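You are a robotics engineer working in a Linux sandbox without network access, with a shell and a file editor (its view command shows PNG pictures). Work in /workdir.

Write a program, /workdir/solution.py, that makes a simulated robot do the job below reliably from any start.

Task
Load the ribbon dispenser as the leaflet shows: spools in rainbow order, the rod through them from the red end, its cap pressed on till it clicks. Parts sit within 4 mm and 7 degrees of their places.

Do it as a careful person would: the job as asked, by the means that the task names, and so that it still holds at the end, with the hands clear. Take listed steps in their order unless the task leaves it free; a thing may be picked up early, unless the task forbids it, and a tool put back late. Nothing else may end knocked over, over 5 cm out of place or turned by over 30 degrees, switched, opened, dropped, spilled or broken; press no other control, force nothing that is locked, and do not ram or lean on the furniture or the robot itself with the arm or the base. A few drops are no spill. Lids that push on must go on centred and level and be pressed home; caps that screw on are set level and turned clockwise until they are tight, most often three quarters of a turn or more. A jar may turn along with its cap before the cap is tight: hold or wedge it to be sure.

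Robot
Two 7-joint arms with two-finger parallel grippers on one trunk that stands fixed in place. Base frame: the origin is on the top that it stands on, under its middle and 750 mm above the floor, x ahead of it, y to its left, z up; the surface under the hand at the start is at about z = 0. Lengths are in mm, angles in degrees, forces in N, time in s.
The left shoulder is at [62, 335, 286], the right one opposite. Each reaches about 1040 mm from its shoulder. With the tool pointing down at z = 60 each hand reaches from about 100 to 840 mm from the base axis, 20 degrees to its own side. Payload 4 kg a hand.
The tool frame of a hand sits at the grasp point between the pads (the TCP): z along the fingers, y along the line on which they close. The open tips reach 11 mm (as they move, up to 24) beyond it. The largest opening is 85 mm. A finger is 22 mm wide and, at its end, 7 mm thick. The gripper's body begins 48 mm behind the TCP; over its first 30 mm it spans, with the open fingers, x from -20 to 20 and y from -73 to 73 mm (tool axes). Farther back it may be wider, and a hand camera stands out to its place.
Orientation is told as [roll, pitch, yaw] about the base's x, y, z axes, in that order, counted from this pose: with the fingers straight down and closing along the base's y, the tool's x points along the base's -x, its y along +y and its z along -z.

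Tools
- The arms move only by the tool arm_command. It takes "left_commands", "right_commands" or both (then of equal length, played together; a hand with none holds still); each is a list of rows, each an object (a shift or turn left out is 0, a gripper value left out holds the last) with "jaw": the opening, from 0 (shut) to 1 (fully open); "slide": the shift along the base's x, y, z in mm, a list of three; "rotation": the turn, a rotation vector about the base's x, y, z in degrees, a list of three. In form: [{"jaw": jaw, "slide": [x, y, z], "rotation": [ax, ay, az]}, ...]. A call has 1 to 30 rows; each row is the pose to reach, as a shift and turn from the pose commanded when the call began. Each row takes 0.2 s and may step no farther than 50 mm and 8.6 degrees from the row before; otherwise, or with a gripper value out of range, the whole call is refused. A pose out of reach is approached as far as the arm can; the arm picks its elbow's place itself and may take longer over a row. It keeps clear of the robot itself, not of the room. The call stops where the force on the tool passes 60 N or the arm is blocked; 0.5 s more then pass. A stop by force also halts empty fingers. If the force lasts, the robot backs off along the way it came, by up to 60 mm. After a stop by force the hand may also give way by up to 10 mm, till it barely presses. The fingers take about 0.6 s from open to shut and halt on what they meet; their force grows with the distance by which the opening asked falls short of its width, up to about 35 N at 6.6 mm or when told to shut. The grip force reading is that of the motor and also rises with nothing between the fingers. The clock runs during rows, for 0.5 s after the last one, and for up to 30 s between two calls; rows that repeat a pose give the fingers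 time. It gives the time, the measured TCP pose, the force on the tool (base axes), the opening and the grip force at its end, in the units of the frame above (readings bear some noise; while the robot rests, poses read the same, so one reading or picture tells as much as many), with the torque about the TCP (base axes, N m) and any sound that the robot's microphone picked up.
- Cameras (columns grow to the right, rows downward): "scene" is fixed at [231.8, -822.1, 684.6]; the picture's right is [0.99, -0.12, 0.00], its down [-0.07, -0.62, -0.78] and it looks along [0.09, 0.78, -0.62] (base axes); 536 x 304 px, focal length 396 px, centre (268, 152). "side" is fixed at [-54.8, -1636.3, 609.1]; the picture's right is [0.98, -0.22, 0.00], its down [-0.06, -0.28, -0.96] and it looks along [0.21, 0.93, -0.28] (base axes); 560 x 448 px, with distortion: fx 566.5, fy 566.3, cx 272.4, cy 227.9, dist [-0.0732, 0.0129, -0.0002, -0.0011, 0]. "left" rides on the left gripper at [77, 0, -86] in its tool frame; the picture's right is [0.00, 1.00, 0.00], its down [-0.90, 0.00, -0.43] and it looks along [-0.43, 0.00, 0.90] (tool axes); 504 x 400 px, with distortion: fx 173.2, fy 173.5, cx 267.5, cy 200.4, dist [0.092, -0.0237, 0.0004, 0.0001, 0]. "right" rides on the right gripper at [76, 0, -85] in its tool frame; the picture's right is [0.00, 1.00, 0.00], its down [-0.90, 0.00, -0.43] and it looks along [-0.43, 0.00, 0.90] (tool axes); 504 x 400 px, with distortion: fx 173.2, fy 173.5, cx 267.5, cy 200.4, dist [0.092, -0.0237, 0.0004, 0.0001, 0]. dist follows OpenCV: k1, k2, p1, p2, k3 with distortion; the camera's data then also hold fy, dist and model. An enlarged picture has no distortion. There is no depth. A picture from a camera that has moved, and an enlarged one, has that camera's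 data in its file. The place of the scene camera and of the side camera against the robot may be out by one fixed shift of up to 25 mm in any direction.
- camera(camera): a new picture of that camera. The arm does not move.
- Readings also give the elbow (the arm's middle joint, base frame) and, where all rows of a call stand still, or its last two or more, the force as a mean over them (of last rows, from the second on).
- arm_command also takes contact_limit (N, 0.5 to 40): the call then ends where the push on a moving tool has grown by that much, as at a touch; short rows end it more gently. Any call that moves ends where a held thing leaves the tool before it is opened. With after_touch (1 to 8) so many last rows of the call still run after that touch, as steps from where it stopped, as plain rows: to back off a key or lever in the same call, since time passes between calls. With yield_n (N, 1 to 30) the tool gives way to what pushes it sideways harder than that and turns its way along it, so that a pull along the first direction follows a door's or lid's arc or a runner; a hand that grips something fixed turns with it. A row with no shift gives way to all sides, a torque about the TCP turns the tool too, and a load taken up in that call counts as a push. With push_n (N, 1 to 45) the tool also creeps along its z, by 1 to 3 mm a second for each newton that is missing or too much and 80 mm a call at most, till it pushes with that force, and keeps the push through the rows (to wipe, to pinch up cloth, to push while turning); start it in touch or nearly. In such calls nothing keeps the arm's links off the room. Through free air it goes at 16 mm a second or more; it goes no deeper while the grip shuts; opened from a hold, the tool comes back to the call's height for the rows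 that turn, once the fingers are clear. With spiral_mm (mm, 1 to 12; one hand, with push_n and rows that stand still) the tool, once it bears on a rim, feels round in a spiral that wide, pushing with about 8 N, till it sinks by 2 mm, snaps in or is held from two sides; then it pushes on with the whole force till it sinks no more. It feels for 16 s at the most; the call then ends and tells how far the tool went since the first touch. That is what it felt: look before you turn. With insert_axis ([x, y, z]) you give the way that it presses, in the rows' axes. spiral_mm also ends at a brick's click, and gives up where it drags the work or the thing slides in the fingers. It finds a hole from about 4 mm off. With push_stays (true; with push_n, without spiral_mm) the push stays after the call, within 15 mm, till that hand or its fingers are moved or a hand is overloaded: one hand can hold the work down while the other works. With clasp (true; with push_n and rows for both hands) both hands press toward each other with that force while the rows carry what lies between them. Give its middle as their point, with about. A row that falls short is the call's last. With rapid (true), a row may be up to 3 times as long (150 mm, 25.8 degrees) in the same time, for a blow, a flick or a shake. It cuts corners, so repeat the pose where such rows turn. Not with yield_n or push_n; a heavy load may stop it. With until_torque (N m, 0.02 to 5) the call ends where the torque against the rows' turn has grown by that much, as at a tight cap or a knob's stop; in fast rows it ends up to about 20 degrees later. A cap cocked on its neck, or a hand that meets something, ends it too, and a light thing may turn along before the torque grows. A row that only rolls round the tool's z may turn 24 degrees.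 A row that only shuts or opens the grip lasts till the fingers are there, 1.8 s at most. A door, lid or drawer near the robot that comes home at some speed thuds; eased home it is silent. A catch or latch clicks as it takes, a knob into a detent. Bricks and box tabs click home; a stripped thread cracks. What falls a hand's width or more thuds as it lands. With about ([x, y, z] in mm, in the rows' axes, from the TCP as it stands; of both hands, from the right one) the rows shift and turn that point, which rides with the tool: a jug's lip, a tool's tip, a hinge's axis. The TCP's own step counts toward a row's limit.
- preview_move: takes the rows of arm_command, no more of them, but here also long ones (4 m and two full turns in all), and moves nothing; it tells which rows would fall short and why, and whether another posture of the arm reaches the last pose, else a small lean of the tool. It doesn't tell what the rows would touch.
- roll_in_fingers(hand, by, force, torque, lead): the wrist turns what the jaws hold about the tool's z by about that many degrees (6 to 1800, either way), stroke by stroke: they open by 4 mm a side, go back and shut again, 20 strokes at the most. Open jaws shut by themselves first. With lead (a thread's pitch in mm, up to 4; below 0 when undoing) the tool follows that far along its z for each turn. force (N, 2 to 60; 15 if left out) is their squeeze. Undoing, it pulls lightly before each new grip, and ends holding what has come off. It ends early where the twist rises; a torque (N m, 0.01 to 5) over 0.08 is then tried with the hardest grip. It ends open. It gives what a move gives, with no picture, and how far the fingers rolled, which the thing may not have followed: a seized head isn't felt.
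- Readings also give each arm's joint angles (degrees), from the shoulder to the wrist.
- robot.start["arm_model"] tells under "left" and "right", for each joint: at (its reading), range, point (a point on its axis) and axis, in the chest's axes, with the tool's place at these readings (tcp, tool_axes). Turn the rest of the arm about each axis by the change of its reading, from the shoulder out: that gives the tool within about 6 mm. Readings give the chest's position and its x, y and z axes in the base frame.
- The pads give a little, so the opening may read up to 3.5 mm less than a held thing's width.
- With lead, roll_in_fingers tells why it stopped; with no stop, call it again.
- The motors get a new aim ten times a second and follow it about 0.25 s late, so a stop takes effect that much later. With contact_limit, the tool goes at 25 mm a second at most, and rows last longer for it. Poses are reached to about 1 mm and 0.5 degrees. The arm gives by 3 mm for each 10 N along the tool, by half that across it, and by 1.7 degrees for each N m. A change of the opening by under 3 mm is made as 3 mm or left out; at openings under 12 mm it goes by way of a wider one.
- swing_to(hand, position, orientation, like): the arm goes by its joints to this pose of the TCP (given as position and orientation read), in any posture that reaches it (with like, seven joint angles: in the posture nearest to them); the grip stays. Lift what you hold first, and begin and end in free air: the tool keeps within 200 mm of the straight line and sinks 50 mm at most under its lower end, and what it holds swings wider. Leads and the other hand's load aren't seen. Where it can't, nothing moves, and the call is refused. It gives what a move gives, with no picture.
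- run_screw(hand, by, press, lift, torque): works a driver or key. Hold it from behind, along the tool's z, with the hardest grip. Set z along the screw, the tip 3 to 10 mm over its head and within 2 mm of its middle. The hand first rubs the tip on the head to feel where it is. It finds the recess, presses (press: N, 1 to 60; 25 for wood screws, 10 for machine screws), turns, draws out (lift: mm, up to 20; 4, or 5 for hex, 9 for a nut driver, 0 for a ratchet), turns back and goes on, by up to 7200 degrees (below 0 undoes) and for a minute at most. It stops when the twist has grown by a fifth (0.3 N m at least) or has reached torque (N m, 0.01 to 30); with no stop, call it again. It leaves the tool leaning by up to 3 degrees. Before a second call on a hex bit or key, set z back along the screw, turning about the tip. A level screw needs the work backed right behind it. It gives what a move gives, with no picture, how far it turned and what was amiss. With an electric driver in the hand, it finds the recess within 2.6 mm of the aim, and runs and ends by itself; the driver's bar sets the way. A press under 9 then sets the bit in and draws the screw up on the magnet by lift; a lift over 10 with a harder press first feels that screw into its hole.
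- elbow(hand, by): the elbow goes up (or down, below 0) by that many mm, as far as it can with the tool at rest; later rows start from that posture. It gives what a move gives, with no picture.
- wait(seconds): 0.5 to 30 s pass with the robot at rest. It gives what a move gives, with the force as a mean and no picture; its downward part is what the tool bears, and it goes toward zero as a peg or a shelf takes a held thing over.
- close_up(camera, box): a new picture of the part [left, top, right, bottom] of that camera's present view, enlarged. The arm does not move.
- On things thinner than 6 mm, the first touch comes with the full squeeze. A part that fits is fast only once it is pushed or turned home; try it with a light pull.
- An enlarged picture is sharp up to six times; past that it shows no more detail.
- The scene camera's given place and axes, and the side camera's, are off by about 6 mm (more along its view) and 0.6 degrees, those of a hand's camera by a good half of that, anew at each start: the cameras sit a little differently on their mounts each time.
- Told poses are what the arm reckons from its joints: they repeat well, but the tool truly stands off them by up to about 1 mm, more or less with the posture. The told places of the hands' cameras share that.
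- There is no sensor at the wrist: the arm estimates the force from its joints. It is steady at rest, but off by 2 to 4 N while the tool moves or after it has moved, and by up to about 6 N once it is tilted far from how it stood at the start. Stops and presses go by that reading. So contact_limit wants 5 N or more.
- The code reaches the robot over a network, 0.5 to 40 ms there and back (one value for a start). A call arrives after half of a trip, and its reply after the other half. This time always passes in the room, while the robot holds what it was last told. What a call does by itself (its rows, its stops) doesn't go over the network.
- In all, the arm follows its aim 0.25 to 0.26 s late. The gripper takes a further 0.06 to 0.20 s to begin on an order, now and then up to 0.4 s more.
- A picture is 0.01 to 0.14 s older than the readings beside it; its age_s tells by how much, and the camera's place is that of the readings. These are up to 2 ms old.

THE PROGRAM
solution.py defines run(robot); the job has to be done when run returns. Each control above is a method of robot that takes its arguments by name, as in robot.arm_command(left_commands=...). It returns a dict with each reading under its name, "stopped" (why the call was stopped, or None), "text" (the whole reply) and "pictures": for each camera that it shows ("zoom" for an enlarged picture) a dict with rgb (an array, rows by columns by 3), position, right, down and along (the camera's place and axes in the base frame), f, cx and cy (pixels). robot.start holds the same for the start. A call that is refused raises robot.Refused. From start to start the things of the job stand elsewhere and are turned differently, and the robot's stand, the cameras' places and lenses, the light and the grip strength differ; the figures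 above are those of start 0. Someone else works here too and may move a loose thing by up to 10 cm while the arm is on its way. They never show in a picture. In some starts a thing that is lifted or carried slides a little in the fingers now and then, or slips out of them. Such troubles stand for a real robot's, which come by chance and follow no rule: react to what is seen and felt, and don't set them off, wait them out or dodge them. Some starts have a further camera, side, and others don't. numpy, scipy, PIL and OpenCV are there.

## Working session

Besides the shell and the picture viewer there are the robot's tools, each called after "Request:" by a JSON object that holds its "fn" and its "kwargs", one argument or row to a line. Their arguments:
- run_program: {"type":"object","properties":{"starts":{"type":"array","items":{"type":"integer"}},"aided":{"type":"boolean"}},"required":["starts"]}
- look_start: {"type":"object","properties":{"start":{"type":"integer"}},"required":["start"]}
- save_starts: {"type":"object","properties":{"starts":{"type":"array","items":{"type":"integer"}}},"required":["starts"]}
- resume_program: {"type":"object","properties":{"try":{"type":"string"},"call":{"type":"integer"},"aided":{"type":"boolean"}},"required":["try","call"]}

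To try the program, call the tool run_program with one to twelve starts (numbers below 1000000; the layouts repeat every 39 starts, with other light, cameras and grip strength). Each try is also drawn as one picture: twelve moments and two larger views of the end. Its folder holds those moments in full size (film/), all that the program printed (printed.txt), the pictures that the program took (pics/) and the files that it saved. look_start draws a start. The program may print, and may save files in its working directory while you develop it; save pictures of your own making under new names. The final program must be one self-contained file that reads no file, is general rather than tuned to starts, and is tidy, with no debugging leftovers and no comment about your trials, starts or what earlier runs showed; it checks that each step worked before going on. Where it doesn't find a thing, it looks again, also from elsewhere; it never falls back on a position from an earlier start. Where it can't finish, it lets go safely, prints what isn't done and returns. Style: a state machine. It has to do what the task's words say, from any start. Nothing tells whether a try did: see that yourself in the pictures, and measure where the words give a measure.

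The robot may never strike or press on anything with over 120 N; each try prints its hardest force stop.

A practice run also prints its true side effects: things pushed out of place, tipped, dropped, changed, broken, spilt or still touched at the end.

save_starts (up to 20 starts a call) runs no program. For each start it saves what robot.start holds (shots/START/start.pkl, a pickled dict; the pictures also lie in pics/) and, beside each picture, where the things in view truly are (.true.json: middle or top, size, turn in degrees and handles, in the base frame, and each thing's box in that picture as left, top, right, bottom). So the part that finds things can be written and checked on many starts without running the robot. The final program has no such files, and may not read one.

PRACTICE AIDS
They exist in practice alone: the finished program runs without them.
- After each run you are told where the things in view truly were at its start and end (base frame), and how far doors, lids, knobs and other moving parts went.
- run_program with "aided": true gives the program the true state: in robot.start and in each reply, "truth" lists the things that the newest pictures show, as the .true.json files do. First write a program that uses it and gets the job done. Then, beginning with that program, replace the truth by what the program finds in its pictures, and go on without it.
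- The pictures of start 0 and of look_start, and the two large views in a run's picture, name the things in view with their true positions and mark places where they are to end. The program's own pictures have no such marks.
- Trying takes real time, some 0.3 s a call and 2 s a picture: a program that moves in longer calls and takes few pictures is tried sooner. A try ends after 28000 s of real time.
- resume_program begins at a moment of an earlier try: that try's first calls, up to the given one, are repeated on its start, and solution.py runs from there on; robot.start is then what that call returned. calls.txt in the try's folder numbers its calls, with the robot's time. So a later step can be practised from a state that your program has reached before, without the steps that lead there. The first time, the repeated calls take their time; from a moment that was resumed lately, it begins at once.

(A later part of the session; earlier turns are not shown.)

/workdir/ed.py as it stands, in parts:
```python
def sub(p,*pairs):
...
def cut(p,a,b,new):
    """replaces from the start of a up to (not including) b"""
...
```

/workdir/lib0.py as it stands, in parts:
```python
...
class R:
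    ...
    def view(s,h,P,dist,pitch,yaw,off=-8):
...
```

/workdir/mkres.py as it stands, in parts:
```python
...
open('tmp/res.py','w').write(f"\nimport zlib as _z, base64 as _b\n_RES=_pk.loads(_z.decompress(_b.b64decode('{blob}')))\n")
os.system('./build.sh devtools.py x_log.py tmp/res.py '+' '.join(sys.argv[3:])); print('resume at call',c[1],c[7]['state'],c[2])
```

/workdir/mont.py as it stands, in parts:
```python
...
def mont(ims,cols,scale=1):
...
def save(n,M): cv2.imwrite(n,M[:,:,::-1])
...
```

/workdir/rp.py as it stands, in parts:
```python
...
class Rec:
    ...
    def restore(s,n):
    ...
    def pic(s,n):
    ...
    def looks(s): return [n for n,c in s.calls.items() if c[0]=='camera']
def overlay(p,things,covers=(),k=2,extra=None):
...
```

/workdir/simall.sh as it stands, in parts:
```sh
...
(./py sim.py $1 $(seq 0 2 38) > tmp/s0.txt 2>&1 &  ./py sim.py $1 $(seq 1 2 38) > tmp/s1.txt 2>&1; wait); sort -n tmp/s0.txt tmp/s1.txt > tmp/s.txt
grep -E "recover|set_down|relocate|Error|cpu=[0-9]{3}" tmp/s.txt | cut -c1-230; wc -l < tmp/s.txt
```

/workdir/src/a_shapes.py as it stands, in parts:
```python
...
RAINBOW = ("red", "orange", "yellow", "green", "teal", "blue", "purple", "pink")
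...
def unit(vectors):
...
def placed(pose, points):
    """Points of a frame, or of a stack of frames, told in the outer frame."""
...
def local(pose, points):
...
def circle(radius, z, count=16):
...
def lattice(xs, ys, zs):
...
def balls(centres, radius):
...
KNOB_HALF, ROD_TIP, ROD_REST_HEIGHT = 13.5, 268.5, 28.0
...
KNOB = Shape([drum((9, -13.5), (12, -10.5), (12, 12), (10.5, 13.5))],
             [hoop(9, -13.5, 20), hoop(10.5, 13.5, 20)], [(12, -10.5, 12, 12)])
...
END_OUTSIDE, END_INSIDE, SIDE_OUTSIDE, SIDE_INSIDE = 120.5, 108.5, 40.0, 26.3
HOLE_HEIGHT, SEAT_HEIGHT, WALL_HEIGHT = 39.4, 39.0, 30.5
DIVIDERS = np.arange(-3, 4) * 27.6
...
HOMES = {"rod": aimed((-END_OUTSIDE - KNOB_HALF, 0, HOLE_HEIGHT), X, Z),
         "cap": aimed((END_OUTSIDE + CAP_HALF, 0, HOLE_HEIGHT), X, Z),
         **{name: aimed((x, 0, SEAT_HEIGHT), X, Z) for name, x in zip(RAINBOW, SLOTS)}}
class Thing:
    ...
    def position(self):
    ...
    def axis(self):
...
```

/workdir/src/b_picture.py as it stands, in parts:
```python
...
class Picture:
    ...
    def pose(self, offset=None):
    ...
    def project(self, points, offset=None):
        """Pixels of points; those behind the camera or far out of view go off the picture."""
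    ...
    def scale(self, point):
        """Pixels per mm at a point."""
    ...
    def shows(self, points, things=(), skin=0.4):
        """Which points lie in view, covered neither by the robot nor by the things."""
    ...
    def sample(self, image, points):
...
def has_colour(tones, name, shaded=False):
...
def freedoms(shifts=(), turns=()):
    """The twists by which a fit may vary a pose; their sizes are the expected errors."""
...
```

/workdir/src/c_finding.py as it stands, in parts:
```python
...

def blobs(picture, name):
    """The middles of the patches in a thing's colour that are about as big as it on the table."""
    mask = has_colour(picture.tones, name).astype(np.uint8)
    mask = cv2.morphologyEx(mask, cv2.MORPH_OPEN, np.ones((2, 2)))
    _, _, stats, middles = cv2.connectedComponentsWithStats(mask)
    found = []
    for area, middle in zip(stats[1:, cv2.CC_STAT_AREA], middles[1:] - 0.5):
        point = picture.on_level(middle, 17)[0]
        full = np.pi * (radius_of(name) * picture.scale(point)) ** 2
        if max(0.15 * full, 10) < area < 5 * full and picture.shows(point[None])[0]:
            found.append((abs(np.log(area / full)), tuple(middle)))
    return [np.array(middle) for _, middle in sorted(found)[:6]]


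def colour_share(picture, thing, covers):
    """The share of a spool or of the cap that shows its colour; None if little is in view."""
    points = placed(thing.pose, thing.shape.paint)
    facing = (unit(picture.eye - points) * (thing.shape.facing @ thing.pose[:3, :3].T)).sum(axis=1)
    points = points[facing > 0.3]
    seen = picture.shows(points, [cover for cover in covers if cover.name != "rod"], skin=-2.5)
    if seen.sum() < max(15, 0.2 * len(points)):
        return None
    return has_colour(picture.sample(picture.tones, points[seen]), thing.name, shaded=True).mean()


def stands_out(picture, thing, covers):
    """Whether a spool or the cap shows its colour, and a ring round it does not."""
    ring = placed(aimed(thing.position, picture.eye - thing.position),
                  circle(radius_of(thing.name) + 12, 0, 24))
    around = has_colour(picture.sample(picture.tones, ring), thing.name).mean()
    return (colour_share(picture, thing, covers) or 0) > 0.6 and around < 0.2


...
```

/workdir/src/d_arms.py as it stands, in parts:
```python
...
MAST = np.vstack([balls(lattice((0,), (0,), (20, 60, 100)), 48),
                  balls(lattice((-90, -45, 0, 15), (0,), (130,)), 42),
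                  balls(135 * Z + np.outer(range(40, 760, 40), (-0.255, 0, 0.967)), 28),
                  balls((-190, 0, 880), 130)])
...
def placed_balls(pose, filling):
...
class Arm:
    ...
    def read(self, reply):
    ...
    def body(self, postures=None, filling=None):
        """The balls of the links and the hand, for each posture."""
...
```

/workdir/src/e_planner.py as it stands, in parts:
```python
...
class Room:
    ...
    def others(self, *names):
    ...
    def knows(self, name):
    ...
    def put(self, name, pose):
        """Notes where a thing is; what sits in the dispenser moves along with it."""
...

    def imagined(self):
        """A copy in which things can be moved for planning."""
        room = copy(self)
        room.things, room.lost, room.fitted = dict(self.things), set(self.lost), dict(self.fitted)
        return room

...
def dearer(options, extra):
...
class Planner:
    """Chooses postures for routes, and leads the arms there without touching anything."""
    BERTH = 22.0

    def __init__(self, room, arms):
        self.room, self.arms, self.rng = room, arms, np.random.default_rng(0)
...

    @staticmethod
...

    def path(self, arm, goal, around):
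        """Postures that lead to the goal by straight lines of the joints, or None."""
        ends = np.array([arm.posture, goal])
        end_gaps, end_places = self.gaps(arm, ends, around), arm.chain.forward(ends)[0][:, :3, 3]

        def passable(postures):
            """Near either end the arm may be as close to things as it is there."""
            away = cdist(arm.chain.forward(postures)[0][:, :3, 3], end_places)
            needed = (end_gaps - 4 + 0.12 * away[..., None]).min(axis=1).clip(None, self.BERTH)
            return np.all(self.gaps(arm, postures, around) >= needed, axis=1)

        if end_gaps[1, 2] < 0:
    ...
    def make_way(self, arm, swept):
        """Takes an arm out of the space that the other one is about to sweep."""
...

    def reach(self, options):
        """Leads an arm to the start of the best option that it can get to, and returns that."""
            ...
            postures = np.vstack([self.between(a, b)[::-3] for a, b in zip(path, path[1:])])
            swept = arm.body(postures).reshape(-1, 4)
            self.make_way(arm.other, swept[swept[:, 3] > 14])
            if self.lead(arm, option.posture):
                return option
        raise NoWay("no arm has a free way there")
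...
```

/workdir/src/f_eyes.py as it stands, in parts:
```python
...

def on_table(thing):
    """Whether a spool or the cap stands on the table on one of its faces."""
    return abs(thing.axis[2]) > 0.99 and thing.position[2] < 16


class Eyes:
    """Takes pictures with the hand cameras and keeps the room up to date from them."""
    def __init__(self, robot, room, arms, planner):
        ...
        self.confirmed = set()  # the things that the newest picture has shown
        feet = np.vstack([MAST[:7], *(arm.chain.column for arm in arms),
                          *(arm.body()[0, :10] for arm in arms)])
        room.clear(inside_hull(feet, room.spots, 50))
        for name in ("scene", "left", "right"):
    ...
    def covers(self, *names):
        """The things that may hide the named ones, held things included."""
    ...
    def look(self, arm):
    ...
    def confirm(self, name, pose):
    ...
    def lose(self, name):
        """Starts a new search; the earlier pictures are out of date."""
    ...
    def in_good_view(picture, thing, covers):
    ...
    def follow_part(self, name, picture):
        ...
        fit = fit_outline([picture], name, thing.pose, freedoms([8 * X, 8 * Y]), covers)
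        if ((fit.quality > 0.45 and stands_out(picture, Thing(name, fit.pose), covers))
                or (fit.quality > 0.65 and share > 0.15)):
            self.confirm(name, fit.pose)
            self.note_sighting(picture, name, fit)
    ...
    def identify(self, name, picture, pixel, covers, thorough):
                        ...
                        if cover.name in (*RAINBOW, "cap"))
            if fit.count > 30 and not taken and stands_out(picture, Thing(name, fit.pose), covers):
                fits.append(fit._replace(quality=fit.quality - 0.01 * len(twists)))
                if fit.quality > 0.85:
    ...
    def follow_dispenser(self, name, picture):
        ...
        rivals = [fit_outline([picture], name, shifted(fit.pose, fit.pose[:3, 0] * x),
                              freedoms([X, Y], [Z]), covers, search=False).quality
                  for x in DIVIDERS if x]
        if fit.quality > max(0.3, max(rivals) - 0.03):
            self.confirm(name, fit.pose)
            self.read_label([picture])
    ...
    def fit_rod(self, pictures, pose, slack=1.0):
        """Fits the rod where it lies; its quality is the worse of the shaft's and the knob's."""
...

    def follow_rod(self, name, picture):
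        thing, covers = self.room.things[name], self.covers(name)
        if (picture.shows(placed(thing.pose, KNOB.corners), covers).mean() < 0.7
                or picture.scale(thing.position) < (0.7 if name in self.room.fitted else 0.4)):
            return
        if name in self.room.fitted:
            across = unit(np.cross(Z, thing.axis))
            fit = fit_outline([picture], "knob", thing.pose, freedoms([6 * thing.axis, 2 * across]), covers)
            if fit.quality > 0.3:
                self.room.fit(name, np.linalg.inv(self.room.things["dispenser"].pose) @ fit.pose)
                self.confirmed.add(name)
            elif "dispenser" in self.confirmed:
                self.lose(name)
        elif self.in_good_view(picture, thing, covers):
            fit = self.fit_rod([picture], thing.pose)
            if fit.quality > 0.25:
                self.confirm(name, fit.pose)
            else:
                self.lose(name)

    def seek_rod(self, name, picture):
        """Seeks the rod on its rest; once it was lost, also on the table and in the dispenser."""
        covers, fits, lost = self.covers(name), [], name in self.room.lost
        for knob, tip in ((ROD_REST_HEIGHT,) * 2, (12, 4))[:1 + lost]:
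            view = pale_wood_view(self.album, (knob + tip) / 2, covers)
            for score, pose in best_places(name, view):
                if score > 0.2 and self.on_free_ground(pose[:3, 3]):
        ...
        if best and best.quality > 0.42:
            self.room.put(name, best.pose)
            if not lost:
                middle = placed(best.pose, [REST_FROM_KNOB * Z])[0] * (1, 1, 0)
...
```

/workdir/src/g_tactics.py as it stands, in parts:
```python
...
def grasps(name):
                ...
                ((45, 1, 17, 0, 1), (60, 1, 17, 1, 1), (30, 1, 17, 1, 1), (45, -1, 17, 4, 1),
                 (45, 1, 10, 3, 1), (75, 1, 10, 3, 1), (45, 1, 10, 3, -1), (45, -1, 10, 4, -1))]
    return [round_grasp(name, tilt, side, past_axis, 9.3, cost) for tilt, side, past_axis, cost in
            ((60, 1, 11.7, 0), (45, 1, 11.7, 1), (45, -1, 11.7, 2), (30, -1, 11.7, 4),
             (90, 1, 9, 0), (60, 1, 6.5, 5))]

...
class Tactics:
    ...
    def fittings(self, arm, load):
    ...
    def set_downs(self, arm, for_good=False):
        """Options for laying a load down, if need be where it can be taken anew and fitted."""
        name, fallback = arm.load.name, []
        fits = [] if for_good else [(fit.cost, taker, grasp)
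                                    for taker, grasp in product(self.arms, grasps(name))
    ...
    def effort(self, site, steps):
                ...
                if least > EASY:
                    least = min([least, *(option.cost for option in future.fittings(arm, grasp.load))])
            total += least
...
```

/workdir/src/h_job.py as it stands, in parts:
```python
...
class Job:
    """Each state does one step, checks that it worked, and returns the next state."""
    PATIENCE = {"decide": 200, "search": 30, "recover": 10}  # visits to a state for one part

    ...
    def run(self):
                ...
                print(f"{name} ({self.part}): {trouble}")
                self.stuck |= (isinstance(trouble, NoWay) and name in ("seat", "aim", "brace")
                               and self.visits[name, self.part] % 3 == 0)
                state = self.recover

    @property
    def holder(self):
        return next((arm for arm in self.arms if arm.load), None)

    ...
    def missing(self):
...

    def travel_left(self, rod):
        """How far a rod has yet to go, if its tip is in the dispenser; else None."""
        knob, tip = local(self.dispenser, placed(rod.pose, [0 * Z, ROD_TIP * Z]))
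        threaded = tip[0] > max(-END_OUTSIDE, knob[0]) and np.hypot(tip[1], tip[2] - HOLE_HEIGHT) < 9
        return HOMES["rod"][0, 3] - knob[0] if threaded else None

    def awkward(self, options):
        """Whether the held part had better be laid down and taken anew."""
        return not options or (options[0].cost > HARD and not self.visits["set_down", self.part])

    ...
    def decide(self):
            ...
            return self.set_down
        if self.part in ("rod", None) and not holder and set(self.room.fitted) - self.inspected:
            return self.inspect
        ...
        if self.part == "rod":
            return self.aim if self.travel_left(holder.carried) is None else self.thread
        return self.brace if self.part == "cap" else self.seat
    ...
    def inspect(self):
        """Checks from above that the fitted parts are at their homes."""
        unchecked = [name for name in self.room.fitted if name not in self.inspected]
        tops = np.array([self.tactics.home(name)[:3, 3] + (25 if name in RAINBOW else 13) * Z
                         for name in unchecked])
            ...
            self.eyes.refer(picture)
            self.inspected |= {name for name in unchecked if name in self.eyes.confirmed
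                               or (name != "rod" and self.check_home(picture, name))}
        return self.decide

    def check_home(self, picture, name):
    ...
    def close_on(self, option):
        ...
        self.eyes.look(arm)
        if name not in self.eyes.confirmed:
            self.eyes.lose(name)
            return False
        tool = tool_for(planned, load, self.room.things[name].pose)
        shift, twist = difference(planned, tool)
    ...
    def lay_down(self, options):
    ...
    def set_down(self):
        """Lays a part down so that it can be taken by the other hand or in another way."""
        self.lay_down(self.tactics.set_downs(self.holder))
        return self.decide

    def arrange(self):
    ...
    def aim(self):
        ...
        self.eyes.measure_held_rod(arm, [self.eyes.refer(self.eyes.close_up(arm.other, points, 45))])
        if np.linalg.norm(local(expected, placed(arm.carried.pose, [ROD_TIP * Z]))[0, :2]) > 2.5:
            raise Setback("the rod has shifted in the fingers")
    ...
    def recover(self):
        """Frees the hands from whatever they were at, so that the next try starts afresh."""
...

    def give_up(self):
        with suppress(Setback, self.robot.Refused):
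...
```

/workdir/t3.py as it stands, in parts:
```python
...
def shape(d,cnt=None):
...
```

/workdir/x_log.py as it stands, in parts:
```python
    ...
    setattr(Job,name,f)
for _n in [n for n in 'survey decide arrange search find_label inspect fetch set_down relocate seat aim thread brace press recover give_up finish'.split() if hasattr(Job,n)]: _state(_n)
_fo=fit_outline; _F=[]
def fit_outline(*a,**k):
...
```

```bash
cd /workdir; cat > tmp/d34.py <<'E'
from rp import *
from mont import *
np.set_printoptions(precision=2,suppress=True,linewidth=200)
R=Rec('014_start34'); ims=[]
for n in [n for n in R.looks() if n>=262][:40]:
    R.restore(n); p=R.pic(n)
    if not R.room.knows('dispenser'): continue
    home=R.room.things['dispenser'].pose@HOMES['rod']; cov=R.eyes.covers('rod')
    vis=p.shows(placed(home,KNOB.corners),cov).mean(); sc=p.scale(home[:3,3])
    if vis<.2: continue
    across=unit(np.cross(Z,home[:3,2]))
    k=fit_outline([p],'knob',home,freedoms([6*home[:3,2],2*across]),cov); r=fit_outline([p],'rod',home,freedoms([6*home[:3,2],2*across]),cov)
    print(n,'vis %.2f sc %.2f'%(vis,sc),'knob %.2f %d'%k[1:],local(home,k.pose[:3,3]),'rod %.2f %d'%r[1:],local(home,r.pose[:3,3]))
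    c=p.project(home[:3,3][None])[0].astype(int).clip(50,p.size-50); im=overlay(p,[Thing('knob',k.pose)],cov,3); ims.append(im[3*c[1]-150:3*c[1]+150,3*c[0]-150:3*c[0]+150])
save('tmp/m.png',mont(ims[:15],5,1))
E
./py tmp/d34.py
```

```text
282 vis 0.50 sc 0.93 knob 0.41 25 [0.   0.45 0.27] rod 0.19 31 [0.   0.39 0.42]
286 vis 0.50 sc 0.60 knob 0.19 22 [0.   0.55 0.82] rod 0.01 28 [0.   0.38 0.94]
288 vis 0.25 sc 0.48 knob 0.00 0 [0. 0. 0.] rod 0.77 30 [ 0.   -0.4   0.75]
290 vis 0.32 sc 0.82 knob 0.62 30 [ 0.   -0.19 -1.17] rod 0.51 28 [ 0.   -0.41 -1.04]
292 vis 0.29 sc 0.49 knob 0.00 0 [0. 0. 0.] rod 0.47 33 [ 0.    0.08 -0.52]
301 vis 1.00 sc 1.01 knob 0.66 40 [0.   0.03 2.82] rod 0.66 40 [0.   0.03 2.82]
305 vis 1.00 sc 0.93 knob 0.61 49 [0.   0.39 0.2 ] rod 0.61 49 [0.   0.39 0.2 ]
315 vis 1.00 sc 0.92 knob 0.62 48 [ 0.    0.17 -0.16] rod 0.62 48 [ 0.    0.17 -0.16]
319 vis 0.50 sc 0.60 knob 0.27 21 [0.   0.45 0.91] rod 0.05 27 [0.   0.57 0.82]
321 vis 0.58 sc 0.63 knob 0.36 36 [ 0.   -0.8  -1.24] rod 0.01 56 [ 0.   -0.75 -6.58]
324 vis 1.00 sc 0.71 knob 0.60 48 [ 0.    0.39 -0.36] rod 0.60 48 [ 0.    0.39 -0.36]
330 vis 1.00 sc 0.91 knob 0.63 48 [ 0.    0.17 -0.52] rod 0.63 48 [ 0.    0.17 -0.52]
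334 vis 0.50 sc 0.60 knob 0.35 20 [0.   0.1  0.96] rod 0.12 26 [0.   0.01 1.02]
336 vis 0.59 sc 0.63 knob 0.45 45 [ 0.   -0.84 -3.37] rod -0.03 49 [ 0.   -0.88 -6.63]
339 vis 1.00 sc 0.70 knob 0.59 48 [ 0.    0.16 -0.07] rod 0.59 48 [ 0.    0.16 -0.07]
345 vis 1.00 sc 0.91 knob 0.61 48 [ 0.    0.05 -0.52] rod 0.61 48 [ 0.    0.05 -0.52]
349 vis 0.50 sc 0.59 knob 0.26 20 [ 0.   -0.09  1.68] rod 0.13 26 [ 0.   -0.11  1.71]
351 vis 0.64 sc 0.62 knob 0.08 43 [ 0.    0.22 -6.91] rod -0.03 49 [ 0.    0.16 -6.8 ]
354 vis 1.00 sc 0.69 knob 0.59 48 [ 0.    0.62 -0.08] rod 0.59 48 [ 0.    0.62 -0.08]
360 vis 1.00 sc 0.91 knob 0.62 48 [ 0.    0.18 -0.32] rod 0.62 48 [ 0.    0.18 -0.32]
364 vis 0.50 sc 0.60 knob 0.23 22 [0.   0.09 0.68] rod 0.02 28 [0.   0.09 0.7 ]
366 vis 0.61 sc 0.63 knob 0.31 33 [ 0.   -0.71 -1.42] rod -0.02 46 [ 0.   -0.4  -6.36]
370 vis 1.00 sc 0.71 knob 0.59 48 [ 0.    0.63 -0.12] rod 0.59 48 [ 0.    0.63 -0.12]
376 vis 1.00 sc 0.91 knob 0.65 48 [ 0.    0.24 -0.07] rod 0.65 48 [ 0.    0.24 -0.07]
380 vis 0.50 sc 0.60 knob 0.26 20 [0.   0.38 1.67] rod 0.10 26 [0.   0.14 1.96]
382 vis 0.58 sc 0.63 knob 0.39 41 [ 0.   -0.46 -3.99] rod 0.05 46 [ 0.   -0.58 -6.  ]
385 vis 1.00 sc 0.71 knob 0.59 48 [ 0.    0.55 -0.58] rod 0.59 48 [ 0.    0.55 -0.58]
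391 vis 1.00 sc 0.91 knob 0.62 48 [ 0.    0.11 -0.45] rod 0.62 48 [ 0.    0.11 -0.45]
395 vis 0.50 sc 0.60 knob 0.31 21 [0.   0.51 0.86] rod 0.15 26 [0.   0.13 1.14]
397 vis 0.59 sc 0.63 knob 0.34 33 [ 0.   -0.55 -1.41] rod 0.04 47 [ 0.   -0.8  -6.28]
400 vis 1.00 sc 0.70 knob 0.60 48 [0.   0.26 0.06] rod 0.60 48 [0.   0.26 0.06]
```

View /workdir/tmp/m.png

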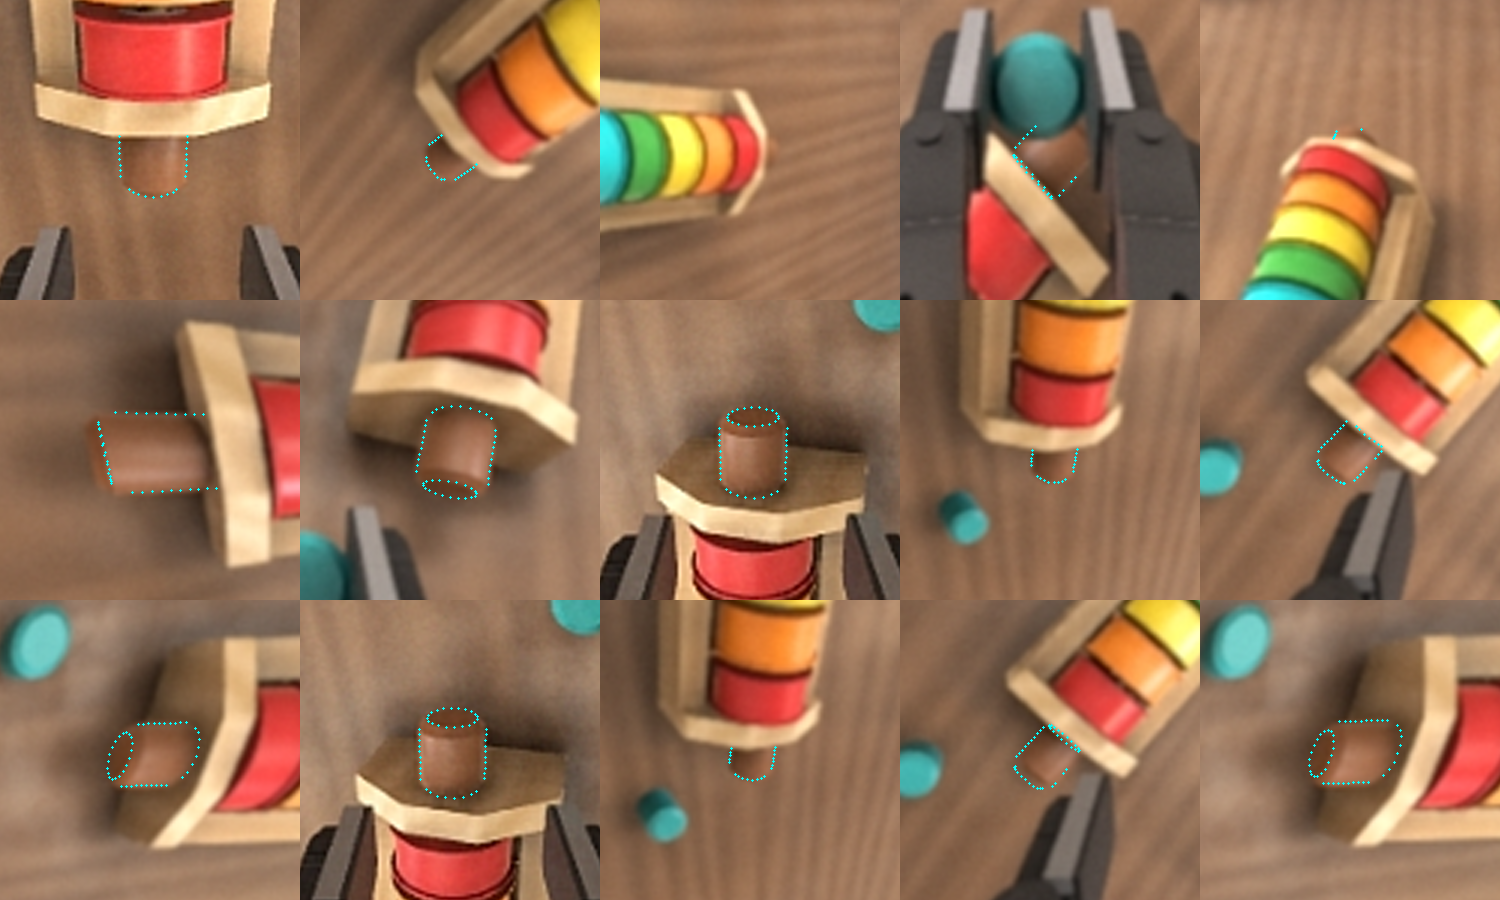

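```bash
cd /workdir; awk '/#282/{f=1} f' runs/014_start34/log.txt | grep -v "home? rod" | cut -c1-170 | head -50
```

```text
 506.9 #282   look dis:0.7 | lost [] votes 9.5 leaf
 506.9 #282   LOSE rod [('dispenser', 0.42, 112), ('dispenser', 0.37, 99), ('dispenser', 0.15, 99)]
 506.9 #282 SETBACK the knob is not where it was
 506.9 #282 STATE recover cap
 506.9 #282 STATE search rod
 516.3 #285   reach right 1.7 [330.4 -50.3 216.5] [-3.2  3.2 -8.9] dq 3
 516.3 #286   look dis:0.6 | lost ['rod'] votes 9.9 leaf
 516.3 #286 STATE search rod
 522.8 #287   reach right 1.5 [ 324.1 -227.6  181. ] [-2.4  6.2 -7.4] dq 3
 522.8 #288   look dis:0.6 | lost ['rod'] votes 9.9 leaf
 522.8 #288 STATE search rod
 530.4 #289   reach right 0.9 [269.1   0.5 146.7] [-5.7  5.7 -5.9] dq 0
 530.4 #290   look  | lost ['rod'] votes 9.9 leaf
 530.4 #290 STATE search rod
 535.7 #291   reach right 1.1 [ 449.2 -299.7  146.6] [ 0.   8.  -5.9] dq 2
 535.7 #292   look dis:1.3 | lost ['rod'] votes 10.3 leaf
 535.7 #292 STATE search rod
 541.7 #293 REFUSED swing_to it found no way there; nothing moved
 547.7 #296   reach right 1.0 [446.5 142.1 202.3] [ 4.9  1.7 -8.6] dq 0
 547.7 #297   look  | lost ['rod'] votes 10.3 leaf
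 547.7 #297 STATE search rod
 558.0 #300   reach right 1.5 [225.4 -53.2 181. ] [ 2.3 -6.3 -7.4] dq 0
 558.0 #301   look dis:1.3 | lost [] votes 10.3 leaf
 558.0 #301 STATE set_down rod
 568.8 #304   reach right 1.4 [312.7  72.8  95.6] [ 1.8 -6.8 -7.1] dq 1
 568.8 #305   look dis:2.2 | lost [] votes 10.3 leaf
 568.8 #305   hold [('dispenser', 0.39, 275), ('cap', 0.73, 72)] [-3.5 -0.3 -1.5] 1.2
 575.6 #310 STATE fetch rod
 590.6 #313   reach left 15.6 [295.1   8.  115.7] [-2.6 -0.  -9.7] dq 2
 591.5 #315   look cap:1.1 dis:0.8 | lost [] votes 10.3 leaf
 591.5 #315   LOSE rod [('dispenser', 0.67, 76), ('dispenser', 0.53, 82), ('cap', 0.82, 98)]
 591.5 #315 STATE search rod
 599.1 #318   reach right 0.4 [366.6 -31.3 205.6] [-4.7  2.3 -8.5] dq 0
 599.1 #319   look cap:1.6 dis:0.6 | lost ['rod'] votes 10.7 leaf
 599.1 #319 STATE search rod
 604.0 #320   reach right 1.1 [280.  -23.3 215.8] [-0.7 -4.  -9.1] dq 0
 604.0 #321   look cap:1.1 dis:0.9 | lost ['rod'] votes 10.7 leaf
 604.0 #321 STATE search rod
 612.6 #323   reach right 1.3 [206.5 160.3 234. ] [-1.1 -0.  -9.9] dq 1
 612.6 #324   look cap:1.6 dis:1.7 | lost [] votes 10.7 leaf
 612.6 #324 STATE fetch rod
 626.7 #328   reach left 14.1 [295.3  11.8 115.7] [-2.6  0.  -9.7] dq 2
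 627.6 #330   look cap:1.3 dis:0.9 | lost [] votes 10.7 leaf
 627.6 #330   LOSE rod [('dispenser', 0.64, 88), ('dispenser', 0.55, 95), ('cap', 0.82, 98)]
 627.6 #330 STATE search rod
 635.2 #333   reach right 0.4 [365.9 -31.5 205.7] [-4.7  2.3 -8.5] dq 1
 635.2 #334   look cap:0.8 dis:0.6 | lost ['rod'] votes 11.0 leaf
 635.2 #334 STATE search rod
 640.1 #335   reach right 1.1 [279.8 -23.6 216.1] [-0.7 -4.  -9.2] dq 1
 640.1 #336   look cap:1.1 dis:1.0 | lost ['rod'] votes 11.0 leaf
```

```bash
cd /workdir; cat > tmp/e1.py <<'E'
from ed import *
# colours
cut('src/c_finding.py','def colour_share(','def stands_out(','''def paint_of(picture, thing, covers):
    """The tones of a spool's or the cap's painted spots; None if few of them are in view."""
    points = placed(thing.pose, thing.shape.paint)
    facing = (unit(picture.eye - points) * (thing.shape.facing @ thing.pose[:3, :3].T)).sum(axis=1)
    points = points[facing > 0.3]
    seen = picture.shows(points, [cover for cover in covers if cover.name != "rod"], skin=-2.5)
    enough = seen.sum() >= max(15, 0.2 * len(points))
    return picture.sample(picture.tones, points[seen]) if enough else None


def colour_share(picture, thing, covers):
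    """The share of a spool or of the cap that shows its colour; None if little is in view."""
    tones = paint_of(picture, thing, covers)
    return None if tones is None else has_colour(tones, thing.name, shaded=True).mean()


def miscoloured(picture, thing, covers):
    """Whether a spool's top has another spool's colour; glare can make any of them look pink."""
    tones = paint_of(picture, thing, covers)
    return thing.name in RAINBOW and on_table(thing) and tones is not None and any(
        has_colour(tones, name).mean() > 0.6 for name in RAINBOW if name not in (thing.name, "pink"))


''')
sub('src/f_eyes.py',('''def on_table(thing):
    """Whether a spool or the cap stands on the table on one of its faces."""
    return abs(thing.axis[2]) > 0.99 and thing.position[2] < 16


''',''),
('''        if ((fit.quality > 0.45 and stands_out(picture, Thing(name, fit.pose), covers))
                or (fit.quality > 0.65 and share > 0.15)):
            self.confirm''','''        seen = Thing(name, fit.pose)
        if miscoloured(picture, seen, covers):
            self.lose(name)
        elif fit.quality > (0.42 if stands_out(picture, seen, covers) else 0.55):
            self.confirm'''),
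('''            if fit.count > 30 and not taken and stands_out(picture, Thing(name, fit.pose), covers):
''','''            seen = Thing(name, fit.pose)
            if (fit.count > 30 and not taken and stands_out(picture, seen, covers)
                    and not miscoloured(picture, seen, covers)):
'''),
('''                              freedoms([X, Y], [Z]), covers, search=False).quality
                  for x in DIVIDERS if x]
        if fit.quality > max(0.3, max(rivals) - 0.03):''','''                              freedoms([X, Y], [Z]), covers, search=False)
                  for x in DIVIDERS if x]
        doubt = max(rival.quality * min(rival.count / max(fit.count, 1), 1) for rival in rivals)
        if fit.quality > max(0.3, doubt - 0.03):'''),
('''        feet = np.vstack([MAST[:7], *(arm.chain.column for arm in arms),
                          *(arm.body()[0, :10] for arm in arms)])
''','''        feet = np.vstack([MAST[:7, :3], *(arm.chain.shoulder + circle(90, 0) for arm in arms),
                          *(arm.body()[0, :10, :3] for arm in arms)])
'''))
cut('src/f_eyes.py','    def follow_rod(','    def seek_rod(','''    def follow_rod(self, name, picture):
        """Follows the rod; once it is threaded, only its knob is left to go by."""
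        thing, covers = self.room.things[name], self.covers(name)
        knob_in_view = picture.shows(placed(thing.pose, KNOB.corners), covers).mean()
        if self.room.travel_left(thing) is not None:
            if knob_in_view < 0.85 or picture.scale(thing.position) < 0.7 or "dispenser" not in self.confirmed:
                return
            twists = freedoms([6 * thing.axis, 2 * unit(np.cross(Z, thing.axis))])
            fit = fit_outline([picture], "knob", thing.pose, twists, covers)
        elif (knob_in_view > 0.7 and picture.scale(thing.position) > 0.4
              and self.in_good_view(picture, thing, covers)):
            fit = self.fit_rod([picture], thing.pose)
        else:
            return
        if fit.quality > 0.25:
            self.confirm_rod(fit.pose)
        else:
            self.lose(name)

    def confirm_rod(self, pose):
        self.confirm("rod", pose)
        left = self.room.travel_left(self.room.things["rod"])
        if left is not None and left < 8:
            self.room.fit("rod", np.linalg.inv(self.room.things["dispenser"].pose) @ pose)

''')
sub('src/f_eyes.py',('''            self.room.put(name, best.pose)
            if not lost:''','''            self.confirm_rod(best.pose)
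            if not lost:'''))
sub('src/c_finding.py',('''def blobs(''','''def on_table(thing):
    """Whether a spool or the cap stands on the table on one of its faces."""
    return abs(thing.axis[2]) > 0.99 and thing.position[2] < 16


def blobs('''))
# room
sub('src/e_planner.py',('''    def imagined(self):''','''    def travel_left(self, rod):
        """How far a rod has yet to go, if its tip is in the dispenser; else None."""
        if "dispenser" not in self.things:
            return None
        knob, tip = local(self.things["dispenser"].pose, placed(rod.pose, [0 * Z, ROD_TIP * Z]))
        threaded = tip[0] > max(-END_OUTSIDE, knob[0]) and np.hypot(tip[1], tip[2] - HOLE_HEIGHT) < 9
        return HOMES["rod"][0, 3] - knob[0] if threaded else None

    def imagined(self):'''),
('''    BERTH = 22.0
''','''    BERTHS = 22.0, 9.0  # how far a path keeps from things: by choice, and at the least
'''),
('''    def path(self, arm, goal, around):
        """Postures that lead to the goal by straight lines of the joints, or None."""
''','''    def path(self, arm, goal, around):
        """Postures that lead to the goal by straight lines of the joints, or None."""
        paths = (self.path_with(berth, arm, goal, around) for berth in self.BERTHS)
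        return next((path for path in paths if path is not None), None)

    def path_with(self, berth, arm, goal, around):
'''),('clip(None, self.BERTH)','clip(None, berth)'),
('''    def reach(self, options):''','''    def shared_space(self):
        """The balls of the space over the dispenser, where an idle arm would fence the other in."""
        space = balls(lattice((-120, 0, 120), (0,), (80, 200)), 90)
        return [placed_balls(thing.pose, space) for thing in self.room.others() if thing.name == "dispenser"]

    def part_arms(self):
        """Takes the arms out of the shared space and well away from each other."""
        for arm in self.arms * 2:
            self.make_way(arm, np.vstack([arm.other.body()[0] + (0, 0, 0, 60), *self.shared_space()]))

    def reach(self, options):'''),
('''            swept = arm.body(postures).reshape(-1, 4)
            self.make_way(arm.other, swept[swept[:, 3] > 14])
''','''            swept = arm.body(postures).reshape(-1, 4)
            for space in (self.shared_space(), []):
                self.make_way(arm.other, np.vstack([swept[swept[:, 3] > 14], *space]))
'''))
sub('src/g_tactics.py',('''(45, 1, 10, 3, 1), (75, 1, 10, 3, 1), (45, 1, 10, 3, -1), (45, -1, 10, 4, -1))]''','''(45, 1, 10, 11, 1), (75, 1, 10, 12, 1), (45, 1, 10, 11, -1), (45, -1, 10, 12, -1))]'''),
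('''(90, 1, 9, 0), (60, 1, 6.5, 5))]''','''(90, 1, 9, 6), (60, 1, 6.5, 8))]'''),
('''                    least = min([least, *(option.cost for option in future.fittings(arm, grasp.load))])''',
'''                    options = dearer(future.fittings(arm, grasp.load), grasp.cost)
                    least = min([least, *(option.cost for option in options)])'''),
('[(fit.cost, taker, grasp)','[(fit.cost + grasp.cost, taker, grasp)'))
s=open('src/h_job.py').read().replace('self.travel_left(','self.room.travel_left('); open('src/h_job.py','w').write(s)
cut('src/h_job.py','    def travel_left(','    def awkward(','')
sub('src/h_job.py',('''                self.stuck |= (isinstance(trouble, NoWay) and name in ("seat", "aim", "brace")
                               and self.visits[name, self.part] % 3 == 0)
                state = self.recover
''','''                state = self.recover
                if isinstance(trouble, NoWay):
                    self.stuck |= name in ("seat", "aim", "brace") and self.visits[name, self.part] % 3 == 0
                    state = self.untangle
'''),
('''        if self.part in ("rod", None) and not holder and set(self.room.fitted) - self.inspected:''','''        if self.part in ("rod", None) and not holder and self.unchecked():'''),
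('''    def awkward(self''','''    def unchecked(self):
        """The fitted spools, and the cap, that have yet to be seen at their homes."""
        return [name for name in self.room.fitted if name not in {"rod", *self.inspected}]

    def awkward(self'''),
('''        unchecked = [name for name in self.room.fitted if name not in self.inspected]
''','''        unchecked = self.unchecked()
'''),
('''            self.inspected |= {name for name in unchecked if name in self.eyes.confirmed
                               or (name != "rod" and self.check_home(picture, name))}
''','''            self.inspected |= {name for name in unchecked if self.check_home(picture, name)}
'''),
('''        if name not in self.eyes.confirmed:
            self.eyes.lose(name)
            return False
''','''        threaded = name == "rod" and self.room.travel_left(self.room.things[name]) is not None
        witness = "dispenser" if threaded else name
        if witness not in self.eyes.confirmed:
            self.eyes.lose(witness)
        if self.missing():
            return False
'''),
('''        self.lay_down(self.tactics.set_downs(self.holder))
        return''','''        self.lay_down(self.tactics.set_downs(self.holder))
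        self.stuck |= self.visits["set_down", self.part] % 3 == 2
        return'''),
('[0, :2]) > 2.5:','[0, :2]) > 4.5:'),
('''    def give_up(self):''','''    def untangle(self):
        """Takes the arms apart and looks round, which may show ground to be free that was unseen."""
        self.recover()
        self.planner.part_arms()
        for arm in self.arms:
            self.eyes.look(arm)
        return self.decide

    def give_up(self):'''),
('"recover": 10}','"recover": 12, "untangle": 12}'))
sub('x_log.py',('press recover give_up','press recover untangle give_up'))
sub('sim.py',('press recover give_up','press recover untangle give_up'))
E
./py tmp/e1.py; ./build.sh devtools.py x_log.py; sed -i 's/recover|set_down/recover|untangle|set_down/' simall.sh; time bash simall.sh
```

```text
2457 solution.py
3 t=364 cpu=41 relocate:rod [right 90] [left 135] | 
9 t=398 cpu=64 [left 90] [right 120] untangle:cap recover:cap [right 120] untangle:cap recover:cap | {"brace (cap): the arms are in each other's way": 3}
11 t=352 cpu=19 relocate:rod [right 90] [left 120] | 
12 t=311 cpu=30 relocate:rod [right 90] [left 120] | 
15 t=328 cpu=23 relocate:rod [left 90] [right 135] | 
20 t=323 cpu=17 relocate:rod [left 90] [right 120] | 
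27 t=308 cpu=13 relocate:rod [left 90] [right 120] | 
33 t=312 cpu=14 relocate:rod [left 90] [right 120] | 
34 t=306 cpu=19 relocate:rod [left 90] [right 135] | 
38 t=329 cpu=28 relocate:rod [left 90] [left 120] | 
39
real	6m18.255s
user	11m16.364s
sys	0m38.862s
```

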